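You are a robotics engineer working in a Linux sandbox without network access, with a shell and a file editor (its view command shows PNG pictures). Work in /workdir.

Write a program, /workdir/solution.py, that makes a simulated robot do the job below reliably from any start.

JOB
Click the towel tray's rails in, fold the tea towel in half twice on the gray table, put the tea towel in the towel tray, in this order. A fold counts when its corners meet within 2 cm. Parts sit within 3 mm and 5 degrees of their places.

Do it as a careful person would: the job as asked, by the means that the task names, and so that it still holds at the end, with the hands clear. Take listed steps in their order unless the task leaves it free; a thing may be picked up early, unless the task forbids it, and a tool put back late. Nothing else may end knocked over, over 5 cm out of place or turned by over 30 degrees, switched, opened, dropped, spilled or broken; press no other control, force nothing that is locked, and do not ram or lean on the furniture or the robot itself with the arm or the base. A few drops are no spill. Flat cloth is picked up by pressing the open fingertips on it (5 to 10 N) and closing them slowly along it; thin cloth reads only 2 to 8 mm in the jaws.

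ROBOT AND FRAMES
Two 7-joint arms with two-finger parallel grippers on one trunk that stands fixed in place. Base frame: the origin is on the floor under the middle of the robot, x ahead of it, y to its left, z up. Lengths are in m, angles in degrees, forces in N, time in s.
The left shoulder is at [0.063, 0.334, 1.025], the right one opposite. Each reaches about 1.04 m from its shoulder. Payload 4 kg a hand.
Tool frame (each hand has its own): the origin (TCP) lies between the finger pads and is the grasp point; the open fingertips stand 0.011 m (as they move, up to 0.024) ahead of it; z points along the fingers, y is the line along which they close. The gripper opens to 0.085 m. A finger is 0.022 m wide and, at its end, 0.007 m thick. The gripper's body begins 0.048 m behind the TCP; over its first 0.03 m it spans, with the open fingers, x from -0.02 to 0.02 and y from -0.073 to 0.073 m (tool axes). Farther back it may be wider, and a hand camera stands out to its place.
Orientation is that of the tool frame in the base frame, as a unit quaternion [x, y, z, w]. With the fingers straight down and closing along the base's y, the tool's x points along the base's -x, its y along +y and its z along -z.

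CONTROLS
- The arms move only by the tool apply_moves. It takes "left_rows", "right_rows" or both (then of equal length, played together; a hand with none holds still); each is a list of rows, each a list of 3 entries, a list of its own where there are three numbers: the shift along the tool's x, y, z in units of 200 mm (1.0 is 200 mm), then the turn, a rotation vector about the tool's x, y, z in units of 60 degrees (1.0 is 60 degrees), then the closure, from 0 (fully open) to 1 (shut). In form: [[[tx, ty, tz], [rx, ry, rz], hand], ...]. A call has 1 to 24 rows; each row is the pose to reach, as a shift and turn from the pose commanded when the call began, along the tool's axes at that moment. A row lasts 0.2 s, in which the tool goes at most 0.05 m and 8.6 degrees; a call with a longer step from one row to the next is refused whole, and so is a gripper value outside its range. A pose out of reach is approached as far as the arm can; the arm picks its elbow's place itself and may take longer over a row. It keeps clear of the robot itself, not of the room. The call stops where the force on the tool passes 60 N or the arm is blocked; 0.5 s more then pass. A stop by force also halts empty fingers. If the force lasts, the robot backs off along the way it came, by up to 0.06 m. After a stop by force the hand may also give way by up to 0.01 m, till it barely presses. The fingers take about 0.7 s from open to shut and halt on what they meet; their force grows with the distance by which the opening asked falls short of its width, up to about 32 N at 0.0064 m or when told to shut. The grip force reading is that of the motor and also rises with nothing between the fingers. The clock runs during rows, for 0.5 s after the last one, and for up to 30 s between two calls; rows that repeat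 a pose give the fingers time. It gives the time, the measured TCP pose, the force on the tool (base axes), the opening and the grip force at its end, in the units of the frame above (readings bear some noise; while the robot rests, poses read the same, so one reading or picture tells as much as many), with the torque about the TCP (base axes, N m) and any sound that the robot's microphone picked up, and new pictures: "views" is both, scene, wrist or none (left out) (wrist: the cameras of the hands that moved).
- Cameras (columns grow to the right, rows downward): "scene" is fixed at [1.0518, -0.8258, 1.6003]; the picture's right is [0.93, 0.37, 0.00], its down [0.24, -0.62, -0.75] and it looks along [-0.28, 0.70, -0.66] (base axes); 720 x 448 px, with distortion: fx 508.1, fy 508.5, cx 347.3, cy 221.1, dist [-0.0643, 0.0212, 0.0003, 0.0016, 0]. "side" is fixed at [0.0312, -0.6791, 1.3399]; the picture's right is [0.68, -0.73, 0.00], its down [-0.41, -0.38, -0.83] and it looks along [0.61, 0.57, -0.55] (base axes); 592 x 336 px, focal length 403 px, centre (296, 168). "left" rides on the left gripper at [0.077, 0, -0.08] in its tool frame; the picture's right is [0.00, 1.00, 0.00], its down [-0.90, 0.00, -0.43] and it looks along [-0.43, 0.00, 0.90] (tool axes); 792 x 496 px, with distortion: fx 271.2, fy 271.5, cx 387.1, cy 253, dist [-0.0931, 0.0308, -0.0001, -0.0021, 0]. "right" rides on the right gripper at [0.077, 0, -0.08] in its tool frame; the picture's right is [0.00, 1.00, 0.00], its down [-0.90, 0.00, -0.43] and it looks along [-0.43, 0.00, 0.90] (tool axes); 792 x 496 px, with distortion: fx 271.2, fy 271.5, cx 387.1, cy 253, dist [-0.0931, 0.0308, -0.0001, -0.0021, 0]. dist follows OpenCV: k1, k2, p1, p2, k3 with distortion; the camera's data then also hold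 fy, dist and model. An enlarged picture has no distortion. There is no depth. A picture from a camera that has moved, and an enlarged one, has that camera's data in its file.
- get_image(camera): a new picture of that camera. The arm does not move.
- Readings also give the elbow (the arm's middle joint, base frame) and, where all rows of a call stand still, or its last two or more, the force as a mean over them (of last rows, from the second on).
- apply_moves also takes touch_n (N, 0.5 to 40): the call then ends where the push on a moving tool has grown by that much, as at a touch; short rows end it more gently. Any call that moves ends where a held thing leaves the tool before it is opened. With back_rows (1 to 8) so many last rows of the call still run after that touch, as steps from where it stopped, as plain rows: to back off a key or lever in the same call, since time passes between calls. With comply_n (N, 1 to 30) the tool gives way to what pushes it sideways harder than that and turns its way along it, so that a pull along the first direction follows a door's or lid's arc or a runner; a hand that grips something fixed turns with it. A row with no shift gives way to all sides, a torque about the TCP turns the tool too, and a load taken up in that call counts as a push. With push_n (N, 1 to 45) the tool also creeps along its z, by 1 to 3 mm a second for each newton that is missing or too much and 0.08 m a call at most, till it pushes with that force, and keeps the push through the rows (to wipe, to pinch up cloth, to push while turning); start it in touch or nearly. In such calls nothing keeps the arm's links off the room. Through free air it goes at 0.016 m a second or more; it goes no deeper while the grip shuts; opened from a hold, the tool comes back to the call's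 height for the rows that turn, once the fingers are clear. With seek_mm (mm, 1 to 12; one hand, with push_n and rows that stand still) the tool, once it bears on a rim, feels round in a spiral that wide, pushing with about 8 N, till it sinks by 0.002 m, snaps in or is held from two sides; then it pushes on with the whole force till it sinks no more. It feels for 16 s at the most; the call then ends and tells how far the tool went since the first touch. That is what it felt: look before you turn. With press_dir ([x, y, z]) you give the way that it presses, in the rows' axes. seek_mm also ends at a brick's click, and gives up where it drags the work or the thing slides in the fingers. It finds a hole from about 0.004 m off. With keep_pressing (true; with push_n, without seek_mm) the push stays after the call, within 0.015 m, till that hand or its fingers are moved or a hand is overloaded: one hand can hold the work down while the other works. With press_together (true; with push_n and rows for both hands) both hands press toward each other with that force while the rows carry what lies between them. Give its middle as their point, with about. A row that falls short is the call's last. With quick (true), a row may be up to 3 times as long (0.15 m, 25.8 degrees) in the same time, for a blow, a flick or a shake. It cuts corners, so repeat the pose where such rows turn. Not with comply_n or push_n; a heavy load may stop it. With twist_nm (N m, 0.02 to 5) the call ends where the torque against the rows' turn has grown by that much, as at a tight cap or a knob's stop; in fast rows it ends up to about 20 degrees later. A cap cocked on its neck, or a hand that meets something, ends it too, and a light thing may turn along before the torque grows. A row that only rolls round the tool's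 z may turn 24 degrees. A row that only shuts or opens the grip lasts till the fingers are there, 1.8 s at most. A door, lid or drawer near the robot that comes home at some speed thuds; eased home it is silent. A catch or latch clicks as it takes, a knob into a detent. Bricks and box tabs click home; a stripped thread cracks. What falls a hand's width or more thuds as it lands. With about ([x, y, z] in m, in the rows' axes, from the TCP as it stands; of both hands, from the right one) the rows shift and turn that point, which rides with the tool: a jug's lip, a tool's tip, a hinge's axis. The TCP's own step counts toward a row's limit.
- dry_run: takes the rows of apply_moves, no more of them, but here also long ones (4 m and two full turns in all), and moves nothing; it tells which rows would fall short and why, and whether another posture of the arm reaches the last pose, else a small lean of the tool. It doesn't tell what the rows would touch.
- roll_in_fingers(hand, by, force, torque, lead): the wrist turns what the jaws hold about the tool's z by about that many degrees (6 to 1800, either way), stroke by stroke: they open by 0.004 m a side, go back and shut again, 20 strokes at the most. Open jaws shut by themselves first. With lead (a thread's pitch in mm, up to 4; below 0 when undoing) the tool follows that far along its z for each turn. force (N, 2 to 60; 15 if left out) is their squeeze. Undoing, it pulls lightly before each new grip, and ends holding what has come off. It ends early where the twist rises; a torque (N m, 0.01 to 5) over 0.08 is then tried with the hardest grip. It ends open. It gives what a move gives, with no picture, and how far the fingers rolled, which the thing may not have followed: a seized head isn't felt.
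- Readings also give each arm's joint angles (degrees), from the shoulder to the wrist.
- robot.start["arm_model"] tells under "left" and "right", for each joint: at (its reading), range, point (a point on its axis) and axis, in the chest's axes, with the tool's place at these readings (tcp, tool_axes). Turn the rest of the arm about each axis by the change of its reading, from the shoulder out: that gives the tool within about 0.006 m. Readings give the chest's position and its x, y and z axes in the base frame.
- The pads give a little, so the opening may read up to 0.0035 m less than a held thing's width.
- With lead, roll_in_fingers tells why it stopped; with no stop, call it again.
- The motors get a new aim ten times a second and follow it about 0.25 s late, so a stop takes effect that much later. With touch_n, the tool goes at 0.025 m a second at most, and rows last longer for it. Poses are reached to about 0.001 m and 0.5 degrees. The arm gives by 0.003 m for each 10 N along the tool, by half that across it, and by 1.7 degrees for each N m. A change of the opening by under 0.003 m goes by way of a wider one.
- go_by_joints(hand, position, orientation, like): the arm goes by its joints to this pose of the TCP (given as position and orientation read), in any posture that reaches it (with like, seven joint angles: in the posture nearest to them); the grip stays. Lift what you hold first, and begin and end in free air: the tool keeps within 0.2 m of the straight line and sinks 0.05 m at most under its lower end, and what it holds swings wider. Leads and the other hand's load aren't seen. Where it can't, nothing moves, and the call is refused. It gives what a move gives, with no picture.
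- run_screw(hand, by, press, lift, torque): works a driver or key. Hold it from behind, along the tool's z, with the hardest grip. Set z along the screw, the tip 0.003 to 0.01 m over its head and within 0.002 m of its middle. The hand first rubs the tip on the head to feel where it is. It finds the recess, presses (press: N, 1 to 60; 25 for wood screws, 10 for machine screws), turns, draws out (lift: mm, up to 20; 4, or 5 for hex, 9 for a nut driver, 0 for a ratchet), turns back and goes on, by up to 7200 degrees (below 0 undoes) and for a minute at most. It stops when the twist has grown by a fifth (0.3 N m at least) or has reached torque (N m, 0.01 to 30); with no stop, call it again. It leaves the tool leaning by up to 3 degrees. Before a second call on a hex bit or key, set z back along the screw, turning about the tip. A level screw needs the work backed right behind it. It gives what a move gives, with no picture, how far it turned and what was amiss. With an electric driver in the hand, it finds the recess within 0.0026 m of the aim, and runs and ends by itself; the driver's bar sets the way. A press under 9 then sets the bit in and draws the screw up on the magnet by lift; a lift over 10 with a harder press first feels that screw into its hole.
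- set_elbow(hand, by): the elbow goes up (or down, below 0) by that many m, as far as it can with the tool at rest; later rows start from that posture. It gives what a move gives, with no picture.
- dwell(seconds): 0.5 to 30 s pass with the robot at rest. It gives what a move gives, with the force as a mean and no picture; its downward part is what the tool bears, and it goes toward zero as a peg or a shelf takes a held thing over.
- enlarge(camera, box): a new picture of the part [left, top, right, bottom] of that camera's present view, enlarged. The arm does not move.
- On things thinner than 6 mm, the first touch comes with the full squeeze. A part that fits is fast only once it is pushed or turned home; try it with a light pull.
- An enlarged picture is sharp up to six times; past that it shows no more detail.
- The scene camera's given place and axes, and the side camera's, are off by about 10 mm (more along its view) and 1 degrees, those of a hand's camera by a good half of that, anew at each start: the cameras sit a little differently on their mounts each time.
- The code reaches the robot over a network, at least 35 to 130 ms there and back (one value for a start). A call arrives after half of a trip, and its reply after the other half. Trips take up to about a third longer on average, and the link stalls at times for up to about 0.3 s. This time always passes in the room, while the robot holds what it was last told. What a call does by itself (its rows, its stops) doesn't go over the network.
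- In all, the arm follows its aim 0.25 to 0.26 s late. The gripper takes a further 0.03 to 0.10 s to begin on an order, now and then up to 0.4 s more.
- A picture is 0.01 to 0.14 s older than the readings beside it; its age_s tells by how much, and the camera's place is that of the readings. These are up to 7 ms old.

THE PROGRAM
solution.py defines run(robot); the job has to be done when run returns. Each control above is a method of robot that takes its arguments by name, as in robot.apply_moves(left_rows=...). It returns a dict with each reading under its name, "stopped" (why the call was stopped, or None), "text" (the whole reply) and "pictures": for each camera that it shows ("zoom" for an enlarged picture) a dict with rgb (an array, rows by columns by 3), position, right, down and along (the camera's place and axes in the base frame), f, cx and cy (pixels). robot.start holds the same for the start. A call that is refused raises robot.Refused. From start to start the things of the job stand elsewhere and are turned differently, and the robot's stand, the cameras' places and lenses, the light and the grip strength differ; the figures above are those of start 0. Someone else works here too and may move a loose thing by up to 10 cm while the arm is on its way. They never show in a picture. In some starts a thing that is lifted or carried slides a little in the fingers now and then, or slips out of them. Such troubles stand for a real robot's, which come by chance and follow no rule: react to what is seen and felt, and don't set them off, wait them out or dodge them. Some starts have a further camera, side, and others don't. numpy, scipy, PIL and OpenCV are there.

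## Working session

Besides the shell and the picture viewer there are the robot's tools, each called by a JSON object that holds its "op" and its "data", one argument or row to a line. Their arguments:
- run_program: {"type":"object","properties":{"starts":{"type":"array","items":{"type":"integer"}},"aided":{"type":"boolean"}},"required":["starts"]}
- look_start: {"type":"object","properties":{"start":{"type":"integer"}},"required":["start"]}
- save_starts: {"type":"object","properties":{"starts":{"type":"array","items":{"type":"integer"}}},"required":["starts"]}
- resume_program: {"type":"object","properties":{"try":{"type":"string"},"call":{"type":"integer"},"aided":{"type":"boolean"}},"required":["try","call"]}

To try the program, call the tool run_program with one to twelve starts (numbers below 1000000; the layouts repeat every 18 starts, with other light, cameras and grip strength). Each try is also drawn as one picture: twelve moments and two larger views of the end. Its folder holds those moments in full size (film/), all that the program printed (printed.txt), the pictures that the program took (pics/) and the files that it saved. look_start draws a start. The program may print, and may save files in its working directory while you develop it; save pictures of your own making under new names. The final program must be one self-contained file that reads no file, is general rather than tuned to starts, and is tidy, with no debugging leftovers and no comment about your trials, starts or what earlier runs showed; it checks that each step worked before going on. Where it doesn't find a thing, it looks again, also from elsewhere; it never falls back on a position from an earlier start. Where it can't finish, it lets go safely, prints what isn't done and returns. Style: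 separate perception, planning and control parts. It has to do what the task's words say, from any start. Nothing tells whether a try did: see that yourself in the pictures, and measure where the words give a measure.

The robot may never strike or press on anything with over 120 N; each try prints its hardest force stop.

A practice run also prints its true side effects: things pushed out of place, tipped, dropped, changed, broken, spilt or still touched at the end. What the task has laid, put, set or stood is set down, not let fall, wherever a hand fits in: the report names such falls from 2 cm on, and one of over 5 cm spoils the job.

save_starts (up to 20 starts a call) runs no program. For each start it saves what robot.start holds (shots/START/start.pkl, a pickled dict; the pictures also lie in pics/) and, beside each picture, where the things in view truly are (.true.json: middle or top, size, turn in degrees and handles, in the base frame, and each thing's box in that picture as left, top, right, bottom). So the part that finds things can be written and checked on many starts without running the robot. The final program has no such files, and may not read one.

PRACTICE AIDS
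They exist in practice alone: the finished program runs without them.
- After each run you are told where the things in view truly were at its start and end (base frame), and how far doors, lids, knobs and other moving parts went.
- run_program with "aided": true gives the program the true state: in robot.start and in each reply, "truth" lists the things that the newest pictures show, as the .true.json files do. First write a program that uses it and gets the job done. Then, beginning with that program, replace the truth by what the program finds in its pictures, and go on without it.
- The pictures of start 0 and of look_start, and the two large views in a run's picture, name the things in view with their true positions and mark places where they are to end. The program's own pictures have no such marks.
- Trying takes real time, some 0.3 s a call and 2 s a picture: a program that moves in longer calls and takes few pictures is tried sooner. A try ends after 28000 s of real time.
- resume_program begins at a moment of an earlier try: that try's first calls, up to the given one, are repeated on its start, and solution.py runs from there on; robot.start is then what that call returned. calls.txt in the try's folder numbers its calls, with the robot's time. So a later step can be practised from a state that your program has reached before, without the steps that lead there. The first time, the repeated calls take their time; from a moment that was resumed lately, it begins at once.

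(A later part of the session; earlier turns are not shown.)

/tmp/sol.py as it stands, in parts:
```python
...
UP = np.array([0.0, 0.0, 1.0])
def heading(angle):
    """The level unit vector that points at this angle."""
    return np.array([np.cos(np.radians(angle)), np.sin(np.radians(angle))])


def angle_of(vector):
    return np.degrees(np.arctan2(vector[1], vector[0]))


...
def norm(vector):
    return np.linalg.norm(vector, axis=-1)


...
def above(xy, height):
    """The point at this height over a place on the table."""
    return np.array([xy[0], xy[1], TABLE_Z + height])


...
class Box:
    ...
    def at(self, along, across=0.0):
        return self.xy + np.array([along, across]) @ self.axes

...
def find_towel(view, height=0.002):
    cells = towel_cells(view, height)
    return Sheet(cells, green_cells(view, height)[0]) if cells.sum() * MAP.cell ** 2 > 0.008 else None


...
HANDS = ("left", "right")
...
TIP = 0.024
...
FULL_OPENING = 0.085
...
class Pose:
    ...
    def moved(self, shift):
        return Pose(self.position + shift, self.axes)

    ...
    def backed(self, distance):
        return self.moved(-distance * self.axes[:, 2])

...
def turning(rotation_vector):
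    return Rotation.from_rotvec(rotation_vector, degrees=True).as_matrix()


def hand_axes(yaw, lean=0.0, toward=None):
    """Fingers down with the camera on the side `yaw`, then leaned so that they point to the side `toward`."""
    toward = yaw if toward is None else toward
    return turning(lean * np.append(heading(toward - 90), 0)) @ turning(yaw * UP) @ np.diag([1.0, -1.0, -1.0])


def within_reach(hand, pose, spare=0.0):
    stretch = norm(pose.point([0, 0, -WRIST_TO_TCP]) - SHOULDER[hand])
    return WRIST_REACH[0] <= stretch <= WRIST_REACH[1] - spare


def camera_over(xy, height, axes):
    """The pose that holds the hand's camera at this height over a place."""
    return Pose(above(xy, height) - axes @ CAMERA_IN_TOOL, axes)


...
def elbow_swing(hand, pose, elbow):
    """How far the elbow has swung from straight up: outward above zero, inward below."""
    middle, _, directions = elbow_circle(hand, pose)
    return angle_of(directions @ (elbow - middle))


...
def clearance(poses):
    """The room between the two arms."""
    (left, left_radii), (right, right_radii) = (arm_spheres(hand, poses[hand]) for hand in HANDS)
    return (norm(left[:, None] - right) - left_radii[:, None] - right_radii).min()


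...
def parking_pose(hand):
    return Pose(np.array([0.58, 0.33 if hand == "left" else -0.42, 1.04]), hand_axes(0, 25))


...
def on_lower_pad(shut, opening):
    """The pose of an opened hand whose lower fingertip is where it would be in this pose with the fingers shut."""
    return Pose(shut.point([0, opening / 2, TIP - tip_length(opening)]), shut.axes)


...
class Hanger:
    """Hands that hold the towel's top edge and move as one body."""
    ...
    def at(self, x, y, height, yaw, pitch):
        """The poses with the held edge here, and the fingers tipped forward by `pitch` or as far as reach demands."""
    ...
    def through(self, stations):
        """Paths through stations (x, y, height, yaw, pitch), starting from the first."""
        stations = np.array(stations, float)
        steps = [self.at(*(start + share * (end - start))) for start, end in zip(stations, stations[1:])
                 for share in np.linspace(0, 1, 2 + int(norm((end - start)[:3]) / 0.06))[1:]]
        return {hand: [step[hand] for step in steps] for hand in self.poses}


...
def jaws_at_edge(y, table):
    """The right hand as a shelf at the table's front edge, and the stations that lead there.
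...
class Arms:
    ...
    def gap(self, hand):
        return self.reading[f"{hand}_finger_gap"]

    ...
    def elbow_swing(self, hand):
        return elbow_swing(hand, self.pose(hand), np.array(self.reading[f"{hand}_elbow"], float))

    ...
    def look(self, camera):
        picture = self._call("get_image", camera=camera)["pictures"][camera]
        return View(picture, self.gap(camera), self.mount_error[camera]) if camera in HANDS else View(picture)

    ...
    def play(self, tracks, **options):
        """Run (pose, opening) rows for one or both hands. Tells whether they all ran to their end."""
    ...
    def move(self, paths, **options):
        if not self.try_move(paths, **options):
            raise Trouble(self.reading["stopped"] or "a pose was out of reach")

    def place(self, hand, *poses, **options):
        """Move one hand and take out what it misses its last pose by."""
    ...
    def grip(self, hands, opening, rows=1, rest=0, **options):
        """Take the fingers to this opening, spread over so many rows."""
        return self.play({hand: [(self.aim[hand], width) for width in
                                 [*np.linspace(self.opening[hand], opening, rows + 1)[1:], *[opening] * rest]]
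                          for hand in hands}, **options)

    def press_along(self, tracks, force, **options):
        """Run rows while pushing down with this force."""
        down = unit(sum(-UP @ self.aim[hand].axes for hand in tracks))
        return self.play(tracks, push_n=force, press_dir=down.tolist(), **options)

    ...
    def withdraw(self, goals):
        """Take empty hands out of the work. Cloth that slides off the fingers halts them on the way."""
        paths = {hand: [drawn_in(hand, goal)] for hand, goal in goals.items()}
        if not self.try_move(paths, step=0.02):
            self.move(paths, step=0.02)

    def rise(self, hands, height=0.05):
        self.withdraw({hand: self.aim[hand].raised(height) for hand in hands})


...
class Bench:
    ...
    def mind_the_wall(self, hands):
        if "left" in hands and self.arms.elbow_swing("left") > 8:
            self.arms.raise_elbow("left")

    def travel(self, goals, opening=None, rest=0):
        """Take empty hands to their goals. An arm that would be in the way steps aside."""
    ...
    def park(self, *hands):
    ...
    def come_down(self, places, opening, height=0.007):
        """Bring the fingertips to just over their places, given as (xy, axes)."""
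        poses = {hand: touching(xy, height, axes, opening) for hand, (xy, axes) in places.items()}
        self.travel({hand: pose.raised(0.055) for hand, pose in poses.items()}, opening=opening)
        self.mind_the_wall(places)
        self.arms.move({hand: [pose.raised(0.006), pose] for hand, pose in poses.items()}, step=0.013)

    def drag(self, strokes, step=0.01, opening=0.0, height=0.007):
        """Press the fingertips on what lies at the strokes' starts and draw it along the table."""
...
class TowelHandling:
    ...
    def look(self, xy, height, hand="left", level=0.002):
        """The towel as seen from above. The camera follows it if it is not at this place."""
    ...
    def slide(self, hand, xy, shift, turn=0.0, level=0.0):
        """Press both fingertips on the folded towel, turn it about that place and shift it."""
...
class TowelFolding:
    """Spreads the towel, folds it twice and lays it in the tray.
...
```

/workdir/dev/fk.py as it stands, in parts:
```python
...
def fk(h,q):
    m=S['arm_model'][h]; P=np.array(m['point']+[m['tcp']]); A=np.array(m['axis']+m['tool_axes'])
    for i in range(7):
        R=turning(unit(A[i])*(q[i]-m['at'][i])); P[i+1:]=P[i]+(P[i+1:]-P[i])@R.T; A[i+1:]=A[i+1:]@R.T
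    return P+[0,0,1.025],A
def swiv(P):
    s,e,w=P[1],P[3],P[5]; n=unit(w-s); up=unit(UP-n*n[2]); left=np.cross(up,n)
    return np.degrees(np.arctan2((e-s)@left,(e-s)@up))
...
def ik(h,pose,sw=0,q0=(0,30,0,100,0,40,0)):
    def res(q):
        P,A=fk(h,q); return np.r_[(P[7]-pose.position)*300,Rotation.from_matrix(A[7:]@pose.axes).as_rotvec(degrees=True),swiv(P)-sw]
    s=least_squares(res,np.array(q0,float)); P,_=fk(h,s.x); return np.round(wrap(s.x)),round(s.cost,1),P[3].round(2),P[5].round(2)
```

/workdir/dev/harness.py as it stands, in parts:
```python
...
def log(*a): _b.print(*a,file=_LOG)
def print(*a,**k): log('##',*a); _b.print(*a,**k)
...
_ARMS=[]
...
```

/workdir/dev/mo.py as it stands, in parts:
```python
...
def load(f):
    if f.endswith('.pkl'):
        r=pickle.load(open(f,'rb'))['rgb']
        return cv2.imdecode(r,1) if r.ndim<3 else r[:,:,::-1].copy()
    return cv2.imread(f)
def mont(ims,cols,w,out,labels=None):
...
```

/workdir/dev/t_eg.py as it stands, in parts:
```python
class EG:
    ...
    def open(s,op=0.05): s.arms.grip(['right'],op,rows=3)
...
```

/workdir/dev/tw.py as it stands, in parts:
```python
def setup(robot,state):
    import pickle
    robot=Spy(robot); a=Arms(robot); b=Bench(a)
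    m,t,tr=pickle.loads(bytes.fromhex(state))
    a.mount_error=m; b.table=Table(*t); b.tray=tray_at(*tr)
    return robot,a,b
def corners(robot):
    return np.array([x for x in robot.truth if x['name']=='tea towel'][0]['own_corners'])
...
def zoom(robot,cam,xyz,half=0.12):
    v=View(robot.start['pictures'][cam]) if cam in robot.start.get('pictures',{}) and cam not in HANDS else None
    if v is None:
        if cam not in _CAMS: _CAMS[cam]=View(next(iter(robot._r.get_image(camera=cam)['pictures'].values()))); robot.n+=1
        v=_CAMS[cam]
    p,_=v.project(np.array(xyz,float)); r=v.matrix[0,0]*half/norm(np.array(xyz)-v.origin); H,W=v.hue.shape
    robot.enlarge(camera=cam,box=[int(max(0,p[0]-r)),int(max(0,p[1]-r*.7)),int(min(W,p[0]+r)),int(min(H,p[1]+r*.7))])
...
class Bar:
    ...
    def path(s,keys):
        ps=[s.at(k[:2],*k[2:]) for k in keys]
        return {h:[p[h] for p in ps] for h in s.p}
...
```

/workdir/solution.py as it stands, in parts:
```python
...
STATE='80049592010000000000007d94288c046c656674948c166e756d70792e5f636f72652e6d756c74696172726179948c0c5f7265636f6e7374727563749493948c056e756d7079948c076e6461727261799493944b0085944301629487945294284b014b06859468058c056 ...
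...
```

View /workdir/v/m.png

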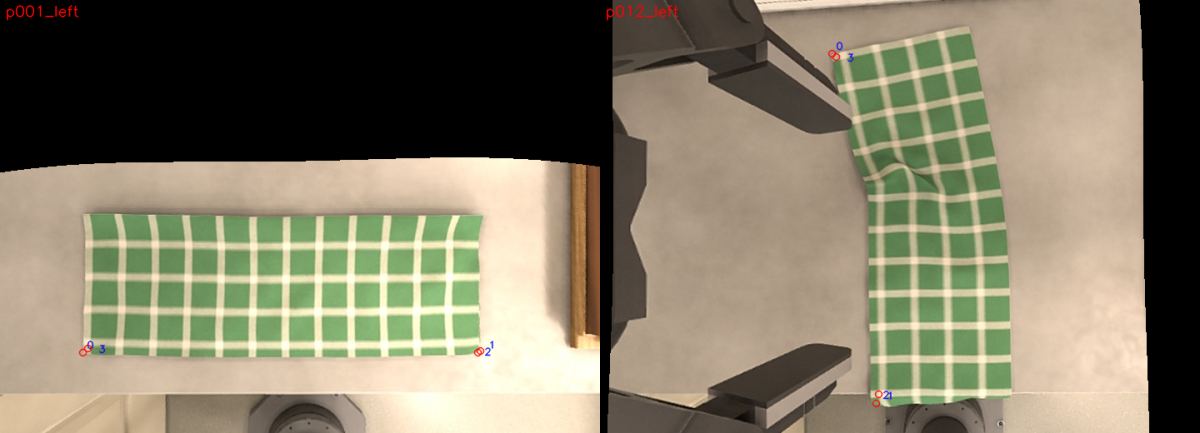

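```bash
cd /workdir && python - <<'E'
import sys; sys.path.insert(0,'dev')
from lib import *
ims=[]
for s in (0,7,15,3):
    st=pickle.load(open(f'shots/{s}/start.pkl','rb'))
    for c in ('scene','side'):
        if c in st['pictures'] and len(ims)<4: ims.append(st['pictures'][c]['rgb'][:,:,::-1].copy())
mo.mont(ims,2,750,'v/m.png',['']*len(ims))
E
cat dev/fk.py | head -40
```

```text
import sys; sys.path.insert(0,'/workdir/dev')
from lib import *
import re
S=pickle.load(open('/workdir/shots/0/start.pkl','rb'))
def fk(h,q):
    m=S['arm_model'][h]; P=np.array(m['point']+[m['tcp']]); A=np.array(m['axis']+m['tool_axes'])
    for i in range(7):
        R=turning(unit(A[i])*(q[i]-m['at'][i])); P[i+1:]=P[i]+(P[i+1:]-P[i])@R.T; A[i+1:]=A[i+1:]@R.T
    return P+[0,0,1.025],A
def swiv(P):
    s,e,w=P[1],P[3],P[5]; n=unit(w-s); up=unit(UP-n*n[2]); left=np.cross(up,n)
    return np.degrees(np.arctan2((e-s)@left,(e-s)@up))
if __name__=='__main__':
  for r in sys.argv[2:]:
    for l in open(f'/workdir/runs/{r}/log.txt'):
        for k,p,j in re.findall(r'([LR]) (\[[^]]*\]) F\S+ g\S+ J(\[[^]]*\])',l):
            if k==sys.argv[1]:
                P,A=fk({'L':'left','R':'right'}[k],eval(j)); print(r[:3],l.split()[0],np.round(eval(p),2),j,'elb',P[3].round(2),'wr',P[5].round(2),int(swiv(P)))
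def ik(h,pose,sw=0,q0=(0,30,0,100,0,40,0)):
    def res(q):
        P,A=fk(h,q); return np.r_[(P[7]-pose.position)*300,Rotation.from_matrix(A[7:]@pose.axes).as_rotvec(degrees=True),swiv(P)-sw]
    s=least_squares(res,np.array(q0,float)); P,_=fk(h,s.x); return np.round(wrap(s.x)),round(s.cost,1),P[3].round(2),P[5].round(2)
```

View /workdir/v/m.png

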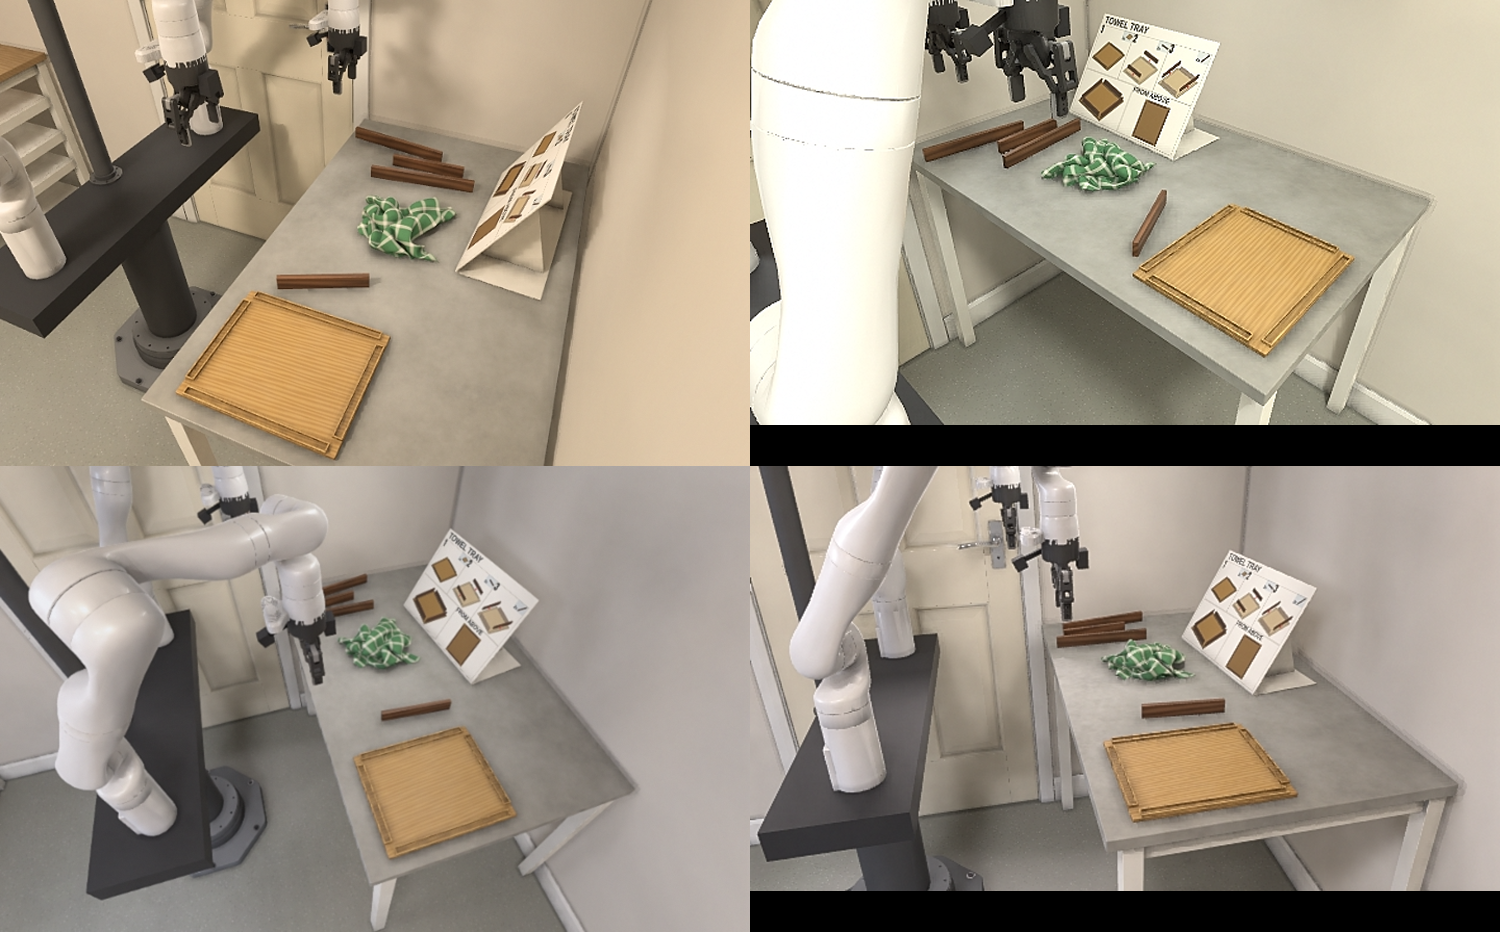

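```bash
cd /workdir && python - <<'E'
import sys; sys.path.insert(0,'dev')
from fk import *
for skew in (45,55,65):
  for y in (0.08,-0.04):
    for pitch in (97,80):
      out=[]
      for sw in (0,-15,-30):
        ax=turning(np.array([0,-pitch,0.]))@hand_axes(90,skew)
        p=Pose(np.array([0.482,y,0.737]),ax).backed(TIP)
        q,c,e,w=ik('right',p,sw,(13,104,-26,113,40,-109,139)); out.append((sw,int(q[1]),int(q[3]),int(q[5])))
      print(skew,y,pitch,out,w)
print(swiv(fk('right',[13,104,-26,113,40,-109,139])[0]))
E
```

```text
45 0.08 97 [(0, 96, 115, -126), (-15, 97, 114, -124), (-30, 100, 114, -118)] [ 0.25 -0.16  0.71]
45 0.08 80 [(0, 87, 124, -114), (-15, 88, 124, -112), (-30, 91, 124, -108)] [ 0.25 -0.16  0.78]
45 -0.04 97 [(0, 102, 121, -133), (-15, 103, 121, -123), (-30, 105, 121, -111)] [ 0.25 -0.28  0.71]
45 -0.04 80 [(0, 93, 132, -123), (-15, 94, 131, -114), (-30, 97, 131, -103)] [ 0.25 -0.28  0.78]
55 0.08 97 [(0, 95, 114, -120), (-15, 96, 113, -113), (-30, 98, 113, -103)] [ 0.29 -0.19  0.71]
55 0.08 80 [(0, 87, 121, -111), (-15, 88, 121, -104), (-30, 91, 121, -95)] [ 0.29 -0.19  0.77]
55 -0.04 97 [(0, 98, 118, -117), (-15, 99, 118, -104), (-30, 101, 118, -91)] [ 0.29 -0.31  0.71]
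55 -0.04 80 [(0, 90, 126, -108), (-15, 91, 126, -96), (-30, 94, 126, -83)] [ 0.29 -0.31  0.77]
65 0.08 97 [(0, 92, 110, -110), (-15, 93, 110, -99), (-30, 96, 110, -87)] [ 0.34 -0.22  0.72]
65 0.08 80 [(0, 86, 116, -102), (-15, 87, 115, -92), (-30, 90, 115, -81)] [ 0.34 -0.22  0.76]
65 -0.04 97 [(0, 93, 113, -104), (-15, 94, 113, -90), (-30, 97, 112, -77)] [ 0.34 -0.34  0.72]
65 -0.04 80 [(0, 87, 118, -97), (-15, 88, 118, -84), (-30, 92, 118, -70)] [ 0.34 -0.34  0.76]
-44.4995184204222
```

```bash
cd /workdir && cat > dev/t_e6.py <<'E'
def turn_strip(h,sheet,goal,turn=-90):
    arms=h.arms; c=sheet.corners.mean(axis=0); yaw=angle_of(sheet.corners[[0,3]].sum(0)-sheet.corners[[1,2]].sum(0)); turn=-yaw
    places={'left':(c+0.15*heading(yaw),hand_axes(yaw-30,24)),'right':(c-0.175*heading(yaw),hand_axes(yaw-45,12,yaw+45))}
    h.bench.come_down(places,0.0,0.008)
    arms.press_along({hand:[(arms.aim[hand],0.0)]*4 for hand in HANDS},5)
    pivot=c.copy()
    for k in range(2):
        step=(goal-c)/2
        tr={}
        for hand in HANDS:
            a=arms.aim[hand]; tr[hand]=[]
            for s in np.linspace(0,1,20)[1:]:
                R=turning(s*turn/2*UP); tr[hand].append((Pose(above(pivot+s*step,0)+R@(a.position-above(pivot,0)),R@a.axes),0.0))
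        log('clear',clearance({hand:tr[hand][-1][0] for hand in HANDS}),[within_reach(hand,tr[hand][-1][0]) for hand in HANDS])
        arms.press_along(tr,5); pivot=pivot+step
    arms.rise(HANDS)
def long_look(h,y):
    h.bench.travel({'left':camera_over(np.array([0.68,y]),0.36,hand_axes(-90,4)),'right':parking_pose('right')},opening=FULL_OPENING,rest=3)
    s=find_towel(h.arms.look('left')); log(s.corners); return s
E
(cat dev/t_e6.py; cat <<'E'
def run(robot):
    robot,arms,bench=setup(robot,STATE)
    t=TowelFolding(bench); t.folds=1; h=t.hands
    s=find_towel(arms.look('left'))
    turn_strip(h,s,np.array([bench.table.front-0.04+0.238,0.06]))
    long_look(h,0.06)
    print(corners(robot))
    bench.park(*HANDS)
    zoom(robot,'side',[0.5,0.06,0.74],0.12)
E
) | ./mkt 059_start15
```

```text
(no output)
```

{"op": "resume_program", "data": {
  "try": "059_start15",
  "call": 366,
  "aided": true
}}

```text
start 15: the program ran to its end; ended at 697 s after 13 calls; force stops 0; side effects: none; picture: runs/064_start15/film.png
truly, at the start (base frame, m): long rail middle [0.678, 0.438, 0.757], turned 80.0 degrees; long rail middle [0.763, 0.352, 0.757], turned -85.0 degrees; short rail middle [0.656, 0.218, 0.757], turned 156.0 degrees; short rail middle [0.719, -0.182, 0.757], turned 30.0 degrees; tea towel middle [0.797, 0.05, 0.759], its own corners [[0.691, 0.141, 0.741], [0.729, -0.023, 0.741], [0.914, -0.037, 0.741], [0.843, 0.186, 0.741]], 24% lying open; gray table top [0.845, -0.025, 0.74], turned -90.0 degrees; towel tray top [0.71, -0.4, 0.749], turned -90.0 degrees; door lever middle [0.339, 0.572, 1.021], turned to -0.0 degrees (shut 0.0, open 40.0); towel tray middle [0.71, -0.4, 0.747], turned -90.0 degrees
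truly, at the end (base frame, m): long rail middle [0.711, -0.276, 0.766], turned -90.0 degrees; long rail middle [0.71, -0.526, 0.766], turned 90.0 degrees; short rail middle [0.861, -0.402, 0.766], turned -90.0 degrees; short rail middle [0.561, -0.4, 0.766], turned 90.0 degrees; tea towel middle [0.695, 0.064, 0.74], its own corners [[0.931, 0.146, 0.743], [0.474, 0.141, 0.716], [0.478, 0.138, 0.707], [0.928, 0.14, 0.741]], 50% lying open; gray table top [0.845, -0.025, 0.74], turned -90.0 degrees; towel tray top [0.711, -0.401, 0.749], turned -90.0 degrees; towel tray middle [0.711, -0.401, 0.747], turned -90.0 degrees; door lever middle [0.339, 0.572, 1.021], turned to -0.0 degrees (shut 0.0, open 40.0)
truly, parts that move: door lever turns from 0 (shut) to 40 (open) degrees: -0 at the start, -0 to -0 on the way, -0 at the end
[[0.931 0.146 0.743]
 [0.474 0.141 0.716]
 [0.478 0.138 0.707]
 [0.928 0.14  0.741]]
```

```bash
cd /workdir; ./show 064_start15 3 600; cat runs/064_start15/log.txt | cut -c1-250
```

```text
1 get_image left towel [[0.547, 0.32, 0.743], [0.547, -0.153, 0.742], [0.549, -0.157, 0.741], [0.552, 0.316, 0.741]] open 0.49 top 0.753 
2 t=675/6  L [0.6301,0.2309,0.829] F[1.0,-1.0,0.4] g0.0 J[44,52,41,84,-10,46,-71] | R [0.6316,-0.0988,0.8276] F[0.7,-0.2,0.9] g0.0001 J[13,57,-7,55,-5,73,28] 
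3 t=677/8  L [0.6296,0.2316,0.7743] F[0.0,0.6,0.1] g0.0 J[43,56,38,85,-12,40,-71] | R [0.63,-0.0976,0.772] F[0.6,0.3,0.3] g0.0001 J[13,61,-7,57,-5,66,29] 
4 t=678/11 {'push_n': 5} L [0.6311,0.2321,0.768] F[-0.2,-0.3,3.5] g0.0 J[43,57,38,85,-12,40,-71] | R [0.6283,-0.0981,0.7659] F[-0.1,0.1,4.9] g0.0001 J[13,61,-7,58,-5,65,29] 
clear 0.15751273866883475 [np.True_, np.True_]
5 t=683/25 {'push_n': 5} L [0.7699,0.1758,0.7679] F[-1.7,-0.7,2.1] g0.0 J[26,60,18,66,-3,34,-32] | R [0.534,-0.0565,0.7661] F[0.8,-0.5,3.1] g0.0001 J[24,47,0,91,-19,36,-8] 
clear 0.06772319985481806 [np.True_, np.True_]
6 t=687/38 {'push_n': 5} L [0.8461,0.0582,0.7682] F[0.1,1.0,2.2] g0.0 J[15,74,-5,31,0,50,14] | R [0.5151,0.0602,0.7659] F[-0.1,-0.4,3.0] g0.0001 J[52,50,21,88,-30,34,-61] 
7 t=688/41  L [0.8453,0.0576,0.8157] F[0.2,-1.3,0.4] g0.0 J[15,71,-5,29,0,55,13] | R [0.515,0.0602,0.8149] F[1.0,-1.3,0.0] g0.0001 J[53,46,23,86,-28,40,-63] 
8 t=689/43 {'by': 0.2} L [0.8454,0.0575,0.8156] F[-0.6,-0.2,0.2] g0.0 J[15,71,-5,29,0,55,13] ['left hand out of reach, approached as far as the arm can: row 1']
9 t=693/46  L [0.6793,0.1305,1.0129] F[-0.4,-0.2,0.1] g0.085 J[12,53,-14,30,7,96,69] | R [0.5816,-0.4191,1.0404] F[-0.2,-1.0,-0.6] g0.0848 J[5,15,23,96,-16,47,25] 
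10 get_image left towel [[0.931, 0.146, 0.743], [0.474, 0.141, 0.716], [0.478, 0.138, 0.707], [0.928, 0.14, 0.741]] open 0.5 top 0.75 
[[ 0.4824  0.1468]
 [ 0.487  -0.0281]
 [ 0.9333 -0.0227]
 [ 0.9322  0.149 ]]
## [[0.931 0.146 0.743]
 [0.474 0.141 0.716]
 [0.478 0.138 0.707]
 [0.928 0.14  0.741]]
11 t=697/49  L [0.5781,0.3291,1.0385] F[-0.4,0.0,-0.2] g0.085 J[3,12,4,98,-1,43,1] 
13 enlarge side 
```

View /workdir/v/m.png

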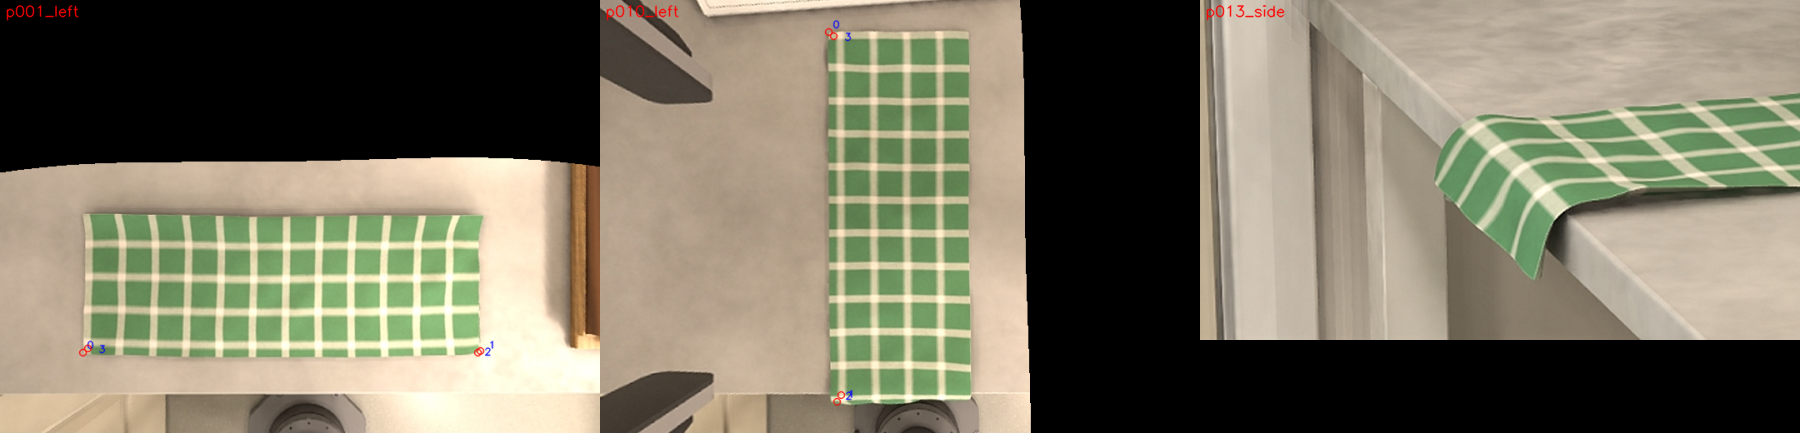

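```bash
cd /workdir && cat >> dev/t_e6.py <<'E'
def snap(robot,tag,at,half=0.2,cams=('scene','side')):
    for c in cams: zoom(robot,c,at,half)
    c=corners(robot); _b.print(tag,'max',int(1000*max(norm(p-q) for p in c for q in c)),np.round(c*1000).astype(int).tolist(),[_ARMS[0].gap(h) for h in HANDS])
E
(cat dev/t_e6.py; cat <<'E'
def run(robot):
    robot,arms,bench=setup(robot,STATE)
    t=TowelFolding(bench); t.folds=1; h=t.hands; y=0.061; F=bench.table.front
    bench.drag({'left':(np.array([0.8,y]),np.array([0.816,y]),hand_axes(-20,20))},0.004)
    bench.park('left')
    opening=0.05
    hanger,st=jaws_at_edge(y,bench.table); x=st[-1][0]
    st=[(x + 0.03, y, 0.12, 90, 15), (x - 0.03, y, 0.06, 90, 55), (x - 0.025, y, -0.02, 90, 97),(x , y, -0.02, 90, 97),(x, y, -0.003, 90, 97)]
    way=hanger.through(st)['right']
    bench.travel(hanger.at(*st[0]),opening=opening)
    arms.place("right", *(on_lower_pad(pose, opening) for pose in way))
    snap(robot,'shelf',[0.5,y,0.74],0.12,('scene',))
    h.slide('left',np.array([F+0.09,y]),[-0.028,0])
    closing = [(on_lower_pad(way[-1], width), width) for width in np.linspace(opening, 0, 8)]
    arms.play({'right':closing}); bench.park('left')
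    snap(robot,'closed',[0.5,y,0.74],0.12,('scene',))
    up=[st[-1],(x-0.04,y,0.04,90,75),(0.40,y,0.14,90,40),(0.43,y,0.19,90,20),(0.52,y,0.2,90,0)]
    arms.move(hanger.through(up),step=0.015,rest=3)
    snap(robot,'up',[0.58,y,0.82],0.25)
    X=corners(robot)[[0,3],0].mean(); D=0.035; xc=X-0.238; R=0.238-D-0.004
    arc=[up[-1]]+[(xc+R*np.cos(a),y,0.014+(R-0.014)*np.sin(a),90,0) for a in np.radians([75,60,45,30])]
    arms.move(hanger.through(arc),step=0.012,rest=1)
    snap(robot,'mid',[0.62,y,0.8],0.2)
    arc=[arc[-1]]+[(xc+R*np.cos(a),y,0.014+(R-0.014)*np.sin(a),90,0) for a in np.radians([15,0])]
    arms.move(hanger.through(arc),step=0.012,rest=1)
    snap(robot,'down',[0.66,y,0.76],0.2)
    arms.grip(['right'], 0.028, rows=4)
    arms.withdraw({'right': arms.aim['right'].moved([0.015, 0, 0.06])})
    bench.park('right')
    snap(robot,'free',[0.66,y,0.76],0.2,('scene',))
    h.look(np.array([0.66,y]),0.33)
E
) | ./mkt 059_start15
```

```text
(no output)
```

{"op": "resume_program", "data": {
  "try": "064_start15",
  "call": 377,
  "aided": true
}}

```text
start 15: the program crashed; ended at 740 s after 21 calls; force stops 0; side effects: tea towel is still touched; picture: runs/065_start15/film.png
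truly, at the start (base frame, m): long rail middle [0.678, 0.438, 0.757], turned 80.0 degrees; long rail middle [0.763, 0.352, 0.757], turned -85.0 degrees; short rail middle [0.656, 0.218, 0.757], turned 156.0 degrees; short rail middle [0.719, -0.182, 0.757], turned 30.0 degrees; tea towel middle [0.797, 0.05, 0.759], its own corners [[0.691, 0.141, 0.741], [0.729, -0.023, 0.741], [0.914, -0.037, 0.741], [0.843, 0.186, 0.741]], 24% lying open; gray table top [0.845, -0.025, 0.74], turned -90.0 degrees; towel tray top [0.71, -0.4, 0.749], turned -90.0 degrees; door lever middle [0.339, 0.572, 1.021], turned to -0.0 degrees (shut 0.0, open 40.0); towel tray middle [0.71, -0.4, 0.747], turned -90.0 degrees
truly, at the end (base frame, m): long rail middle [0.711, -0.276, 0.766], turned -90.0 degrees; long rail middle [0.71, -0.526, 0.766], turned 90.0 degrees; short rail middle [0.861, -0.402, 0.766], turned -90.0 degrees; short rail middle [0.561, -0.4, 0.766], turned 90.0 degrees; tea towel middle [0.569, 0.063, 0.78], its own corners [[0.784, 0.159, 0.743], [0.371, 0.098, 0.844], [0.363, 0.067, 0.847], [0.781, 0.153, 0.741]], 42% lying open; gray table top [0.845, -0.025, 0.74], turned -90.0 degrees; towel tray top [0.711, -0.401, 0.749], turned -90.0 degrees; door lever middle [0.339, 0.572, 1.021], turned to -0.0 degrees (shut 0.0, open 40.0)
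truly, parts that move: door lever turns from 0 (shut) to 40 (open) degrees: -0 at the start, -0 to -0 on the way, -0 at the end
shelf max 475 [[947, 143, 743], [476, 140, 733], [472, 139, 729], [944, 138, 741]] [0.0002, 0.0501]
closed max 473 [[922, 144, 743], [454, 132, 719], [449, 129, 717], [919, 138, 741]] [0.0804, 0.0024]
Traceback (most recent call last):
  File "solution.py", line 2166, in run
    arms.move(hanger.through(up),step=0.015,rest=3)
    ~~~~~~~~~^^^^^^^^^^^^^^^^^^^^^^^^^^^^^^^^^^^^^^
  File "solution.py", line 1195, in move
    raise Trouble(self.reading["stopped"] or "a pose was out of reach")
<run_path>.Trouble: a pose was out of reach
```

```bash
cd /workdir; tail -4 runs/064_start15/calls.txt; ./show 065_start15 4 480
```

```text
376 693.1 s get_image
377 696.7 s apply_moves
378 696.8 s get_image
379 696.8 s enlarge
```

View /workdir/v/m.png

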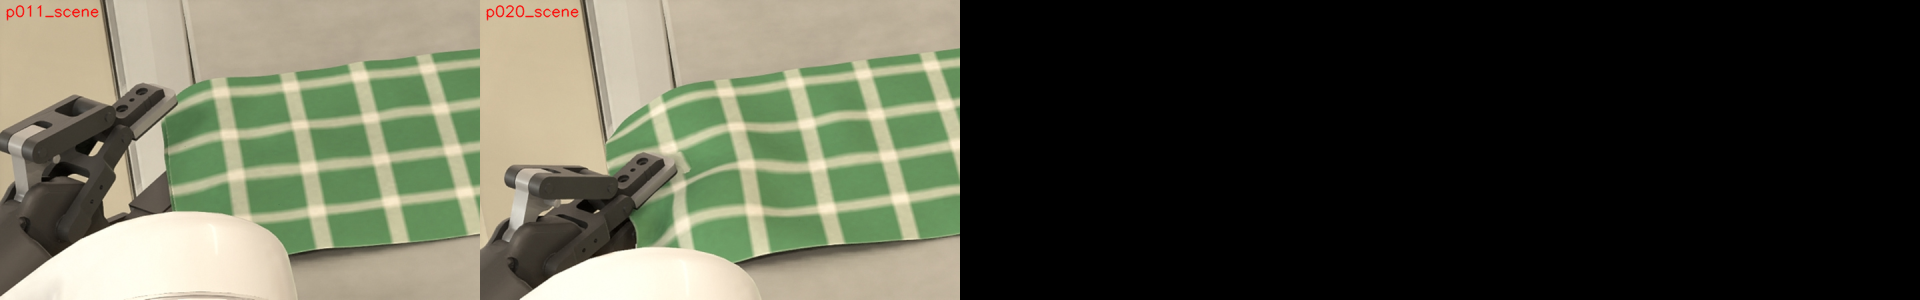

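```bash
cd /workdir; tail -14 runs/065_start15/log.txt | cut -c1-300; tail -2 runs/065_start15/calls.txt
```

```text
7 t=718/90  R [0.4647,0.0576,0.7598] F[0.0,-0.1,0.0] g0.0501 J[5,105,-32,117,45,-104,148] 
8 t=719/94  R [0.4654,0.0572,0.7609] F[-0.5,-0.2,-0.3] g0.0501 J[5,105,-32,118,45,-103,148] 
9 t=720/97  R [0.4643,0.0575,0.7596] F[0.7,-0.5,-0.2] g0.0501 J[5,105,-32,118,45,-104,148] 
11 enlarge scene towel [[0.947, 0.143, 0.743], [0.476, 0.14, 0.733], [0.472, 0.139, 0.729], [0.944, 0.138, 0.741]] open 0.51 top 0.746 
12 t=724/113  L [0.585,0.0608,0.8144] F[-0.2,-1.0,-0.9] g0.0807 J[27,50,0,71,0,58,-26] 
13 t=725/119  L [0.5846,0.0618,0.7596] F[-0.5,-0.2,0.4] g0.0807 J[27,55,0,73,0,51,-26] 
14 t=727/127 {'push_n': 6} L [0.5864,0.0611,0.7551] F[-0.2,-1.0,7.9] g0.0788 J[27,55,0,73,0,50,-26] 
15 t=729/134 {'push_n': 6} L [0.5593,0.0615,0.7552] F[1.5,-0.2,6.2] g0.0788 J[28,52,0,80,0,46,-27] 
16 t=730/138  L [0.5584,0.0613,0.776] F[1.5,-1.9,3.0] g0.0804 J[28,50,0,79,0,48,-27] ['stopped in row 3 (left hand): the held thing left the tool; the commanded pose is now the measured one']
17 t=731/141  L [0.5584,0.0619,0.8012] F[0.4,-0.1,-0.8] g0.0804 J[28,48,0,78,0,53,-27] 
18 t=733/149  R [0.4647,0.055,0.7363] F[-0.2,-0.2,3.4] g0.0024 J[5,107,-31,114,47,-104,147] 
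19 t=736/160  L [0.5809,0.3305,1.0401] F[0.2,0.3,0.6] g0.0804 J[2,13,3,97,-1,44,1] 
20 enlarge scene towel [[0.922, 0.144, 0.743], [0.454, 0.132, 0.719], [0.449, 0.129, 0.717], [0.919, 0.138, 0.741]] open 0.5 top 0.751 
21 t=740/178  R [0.3898,0.0559,0.8868] F[-0.5,0.0,-0.9] g0.0024 J[7,107,-60,145,30,-112,175] ['right hand out of reach, approached as far as the arm can: row 15 (row 15: joint 4, 7 at its end (1 is at the shoulder); short by 0.005 m and 4.0 degr']
397 736.0 s enlarge
398 739.6 s apply_moves
```

```bash
cd /workdir && (cat dev/t_e6.py; cat <<'E'
def run(robot):
    robot,arms,bench=setup(robot,STATE)
    t=TowelFolding(bench); t.folds=1; h=t.hands; y=0.061; F=bench.table.front
    hanger,st=jaws_at_edge(y,bench.table); x=st[-1][0]
    up=[st[-1],(x-0.015,y,0.04,90,65),(x-0.035,y,0.10,90,25),(0.40,y,0.14,90,0),(0.42,y,0.19,90,0),(0.52,y,0.2,90,0)]
    arms.move(hanger.through(up),step=0.015,rest=3)
    snap(robot,'up',[0.58,y,0.82],0.25)
    X=corners(robot)[[0,3],0].mean(); D=0.035; xc=X-0.238; R=0.238-D-0.004
    arc=[up[-1]]+[(xc+R*np.cos(a),y,0.014+(R-0.014)*np.sin(a),90,0) for a in np.radians([75,60,45,30])]
    arms.move(hanger.through(arc),step=0.012,rest=1)
    snap(robot,'mid',[0.62,y,0.8],0.2)
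    arc=[arc[-1]]+[(xc+R*np.cos(a),y,0.014+(R-0.014)*np.sin(a),90,0) for a in np.radians([15,0])]
    arms.move(hanger.through(arc),step=0.012,rest=1)
    snap(robot,'down',[0.66,y,0.76],0.2,('scene',))
    arms.grip(['right'], 0.028, rows=4)
    arms.withdraw({'right': arms.aim['right'].moved([0.015, 0, 0.06])})
    bench.park('right')
    snap(robot,'free',[0.66,y,0.76],0.2,('scene',))
    h.look(np.array([0.66,y]),0.33)
E
) | ./mkt 059_start15
```

```text
(no output)
```

{"op": "resume_program", "data": {
  "try": "065_start15",
  "call": 397,
  "aided": true
}}

```text
start 15: the program ran to its end; ended at 769 s after 17 calls; force stops 0; side effects: none; picture: runs/066_start15/film.png
truly, at the start (base frame, m): long rail middle [0.678, 0.438, 0.757], turned 80.0 degrees; long rail middle [0.763, 0.352, 0.757], turned -85.0 degrees; short rail middle [0.656, 0.218, 0.757], turned 156.0 degrees; short rail middle [0.719, -0.182, 0.757], turned 30.0 degrees; tea towel middle [0.797, 0.05, 0.759], its own corners [[0.691, 0.141, 0.741], [0.729, -0.023, 0.741], [0.914, -0.037, 0.741], [0.843, 0.186, 0.741]], 24% lying open; gray table top [0.845, -0.025, 0.74], turned -90.0 degrees; towel tray top [0.71, -0.4, 0.749], turned -90.0 degrees; door lever middle [0.339, 0.572, 1.021], turned to -0.0 degrees (shut 0.0, open 40.0); towel tray middle [0.71, -0.4, 0.747], turned -90.0 degrees
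truly, at the end (base frame, m): long rail middle [0.711, -0.276, 0.766], turned -90.0 degrees; long rail middle [0.71, -0.526, 0.766], turned 90.0 degrees; short rail middle [0.861, -0.402, 0.766], turned -90.0 degrees; short rail middle [0.561, -0.4, 0.766], turned 90.0 degrees; tea towel middle [0.66, 0.069, 0.745], its own corners [[0.768, 0.155, 0.743], [0.762, 0.087, 0.749], [0.682, 0.099, 0.745], [0.765, 0.15, 0.741]], 25% lying open; gray table top [0.845, -0.025, 0.74], turned -90.0 degrees; towel tray top [0.711, -0.401, 0.749], turned -90.0 degrees; towel tray middle [0.711, -0.401, 0.747], turned -90.0 degrees
truly, parts that move: door lever turns from 0 (shut) to 40 (open) degrees: -0 at the start, -0 to -0 on the way, -0 at the end
up max 349 [[768, 155, 743], [568, 80, 943], [503, 130, 969], [765, 149, 741]] [0.0804, 0.0025]
mid max 166 [[768, 155, 743], [743, 90, 832], [672, 124, 875], [765, 149, 741]] [0.0804, 0.0025]
down max 123 [[768, 155, 743], [756, 88, 754], [691, 62, 770], [765, 150, 741]] [0.0804, 0.0025]
free max 102 [[768, 155, 743], [762, 87, 749], [682, 99, 745], [765, 150, 741]] [0.0804, 0.028]
```

```bash
cd /workdir; ./show 066_start15 4 480
```

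```text
(no output)
```

View /workdir/v/m.png

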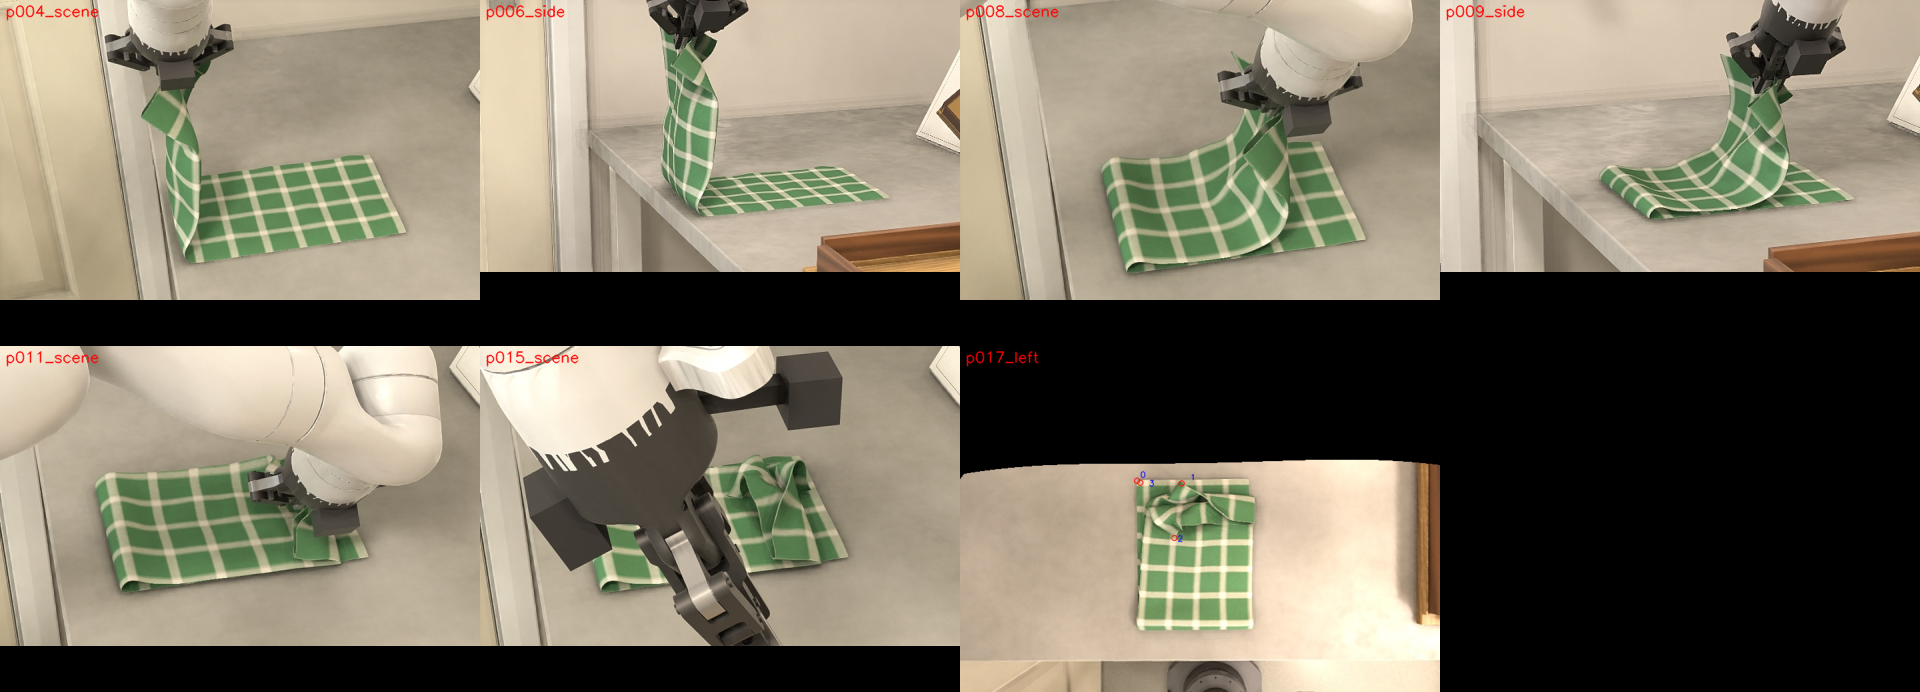

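```bash
cd /workdir && cat >> dev/t_e6.py <<'E'
def two_jaws(x,y,skew=55,half=0.058):
    return Hanger({hand:Pose(above((x,y+s*half),0),hand_axes(-s*90,skew)).backed(TIP) for hand,s in (('left',1),('right',-1))},above((x,y),0),90)
def take_end(robot,h,y):
    arms,bench=h.arms,h.bench; opening=0.05; x=bench.table.front-0.012
    hanger=two_jaws(x,y)
    st=[(x + 0.03, y, 0.12, 90, 15), (x - 0.02, y, 0.07, 90, 50), (x - 0.03, y, 0.02, 90, 80),(x - 0.03, y, -0.03, 90, 92),(x , y, -0.03, 90, 92),(x, y, -0.002, 90, 92)]
    bench.travel(hanger.at(*st[0]),opening=opening)
    for a,b in zip(st,st[1:]):
        bench.mind_the_wall(HANDS)
        arms.move({hand:[on_lower_pad(p,opening) for p in w] for hand,w in hanger.through([a,b]).items()},step=0.015)
        log('elbow',arms.reading['left_elbow'],arms.elbow_swing('left'))
    snap(robot,'shelf',[0.49,y,0.74],0.13,('scene',))
    arms.play({hand:[(on_lower_pad(p, width), width) for width in np.linspace(opening, 0, 8)] for hand,p in hanger.at(*st[-1]).items()})
    snap(robot,'closed',[0.49,y,0.74],0.13,('scene',))
    return hanger,st[-1]
def carry_over(robot,h,hanger,s0,D=0.018):
    arms,bench=h.arms,h.bench; x,y=s0[:2]
    up=[s0,(x-0.015,y,0.04,90,65),(x-0.035,y,0.10,90,25),(0.40,y,0.15,90,0),(0.42,y,0.2,90,0),(0.52,y,0.21,90,0)]
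    arms.move(hanger.through(up),step=0.015,rest=3)
    log('elbow',arms.reading['left_elbow'],arms.elbow_swing('left'))
    snap(robot,'up',[0.58,y,0.82],0.25,('scene',)); arms.look('left'); arms.look('right')
    c=corners(robot)[[0,3]].mean(0); X=c[0]; y=c[1]-0.084; xc=X-0.238; R=0.238-D-0.004
    arc=[up[-1]]+[(xc+R*np.cos(a),y,0.014+(R-0.014)*np.sin(a),90,0) for a in np.radians([75,60,45,30])]
    arms.move(hanger.through(arc),step=0.012,rest=1)
    snap(robot,'mid',[0.62,y,0.8],0.2,('scene',))
    arc=[arc[-1]]+[(xc+R*np.cos(a),y,0.016+(R-0.014)*np.sin(a),90,0) for a in np.radians([15,0])]
    arms.move(hanger.through(arc),step=0.012,rest=1)
    snap(robot,'down',[0.66,y,0.76],0.2,('scene',))
    arms.grip(HANDS, 0.028, rows=4)
    snap(robot,'open',[0.66,y,0.76],0.2,('scene',))
    arms.withdraw({hand: arms.aim[hand].backed(0.06).moved([0.01, 0, 0.0]) for hand in HANDS})
    h.look(np.array([0.66,y]),0.33)
    snap(robot,'free',[0.66,y,0.76],0.2,())
E
(cat dev/t_e6.py; cat <<'E'
def run(robot):
    robot,arms,bench=setup(robot,STATE)
    t=TowelFolding(bench); t.folds=1; h=t.hands; y=0.02
    s=find_towel(arms.look('left'))
    turn_strip(h,s,np.array([bench.table.front-0.03+0.238,y]))
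    s=long_look(h,y); y=s.corners[:2,1].mean()
    print(corners(robot))
    bench.park(*HANDS)
    carry_over(robot,h,*take_end(robot,h,y))
E
) | ./mkt 059_start15
```

```text
(no output)
```

{"op": "resume_program", "data": {
  "try": "059_start15",
  "call": 366,
  "aided": true
}}

```text
start 15: the program crashed; ended at 701 s after 11 calls; force stops 0; side effects: none; picture: runs/067_start15/film.png
truly, at the start (base frame, m): long rail middle [0.678, 0.438, 0.757], turned 80.0 degrees; long rail middle [0.763, 0.352, 0.757], turned -85.0 degrees; short rail middle [0.656, 0.218, 0.757], turned 156.0 degrees; short rail middle [0.719, -0.182, 0.757], turned 30.0 degrees; tea towel middle [0.797, 0.05, 0.759], its own corners [[0.691, 0.141, 0.741], [0.729, -0.023, 0.741], [0.914, -0.037, 0.741], [0.843, 0.186, 0.741]], 24% lying open; gray table top [0.845, -0.025, 0.74], turned -90.0 degrees; towel tray top [0.71, -0.4, 0.749], turned -90.0 degrees; door lever middle [0.339, 0.572, 1.021], turned to -0.0 degrees (shut 0.0, open 40.0); towel tray middle [0.71, -0.4, 0.747], turned -90.0 degrees
truly, at the end (base frame, m): long rail middle [0.711, -0.276, 0.766], turned -90.0 degrees; long rail middle [0.71, -0.526, 0.766], turned 90.0 degrees; short rail middle [0.861, -0.402, 0.766], turned -90.0 degrees; short rail middle [0.561, -0.4, 0.766], turned 90.0 degrees; tea towel middle [0.704, 0.024, 0.741], its own corners [[0.941, 0.104, 0.743], [0.476, 0.101, 0.726], [0.477, 0.099, 0.716], [0.938, 0.099, 0.741]], 50% lying open; gray table top [0.845, -0.025, 0.74], turned -90.0 degrees; towel tray top [0.711, -0.401, 0.749], turned -90.0 degrees; towel tray middle [0.711, -0.401, 0.747], turned -90.0 degrees
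truly, parts that move: door lever turns from 0 (shut) to 40 (open) degrees: -0 at the start, -0 to -0 on the way, -0 at the end
[[0.941 0.104 0.743]
 [0.476 0.101 0.726]
 [0.477 0.099 0.716]
 [0.938 0.099 0.741]]
Traceback (most recent call last):
  File "solution.py", line 2190, in run
    carry_over(robot,h,*take_end(robot,h,y))
                        ~~~~~~~~^^^^^^^^^^^
  File "solution.py", line 2155, in take_end
    bench.travel(hanger.at(*st[0]),opening=opening)
    ~~~~~~~~~~~~^^^^^^^^^^^^^^^^^^^^^^^^^^^^^^^^^^^
  File "solution.py", line 1270, in travel
    self.arms.move(paths, step=0.045, opening=opening, rest=rest)
    ~~~~~~~~~~~~~~^^^^^^^^^^^^^^^^^^^^^^^^^^^^^^^^^^^^^^^^^^^^^^^
  File "solution.py", line 1195, in move
    raise Trouble(self.reading["stopped"] or "a pose was out of reach")
<run_path>.Trouble: stopped in row 17 (left hand): the arm was blocked (upper arm on something outside); the commanded pose is now the measured one
```

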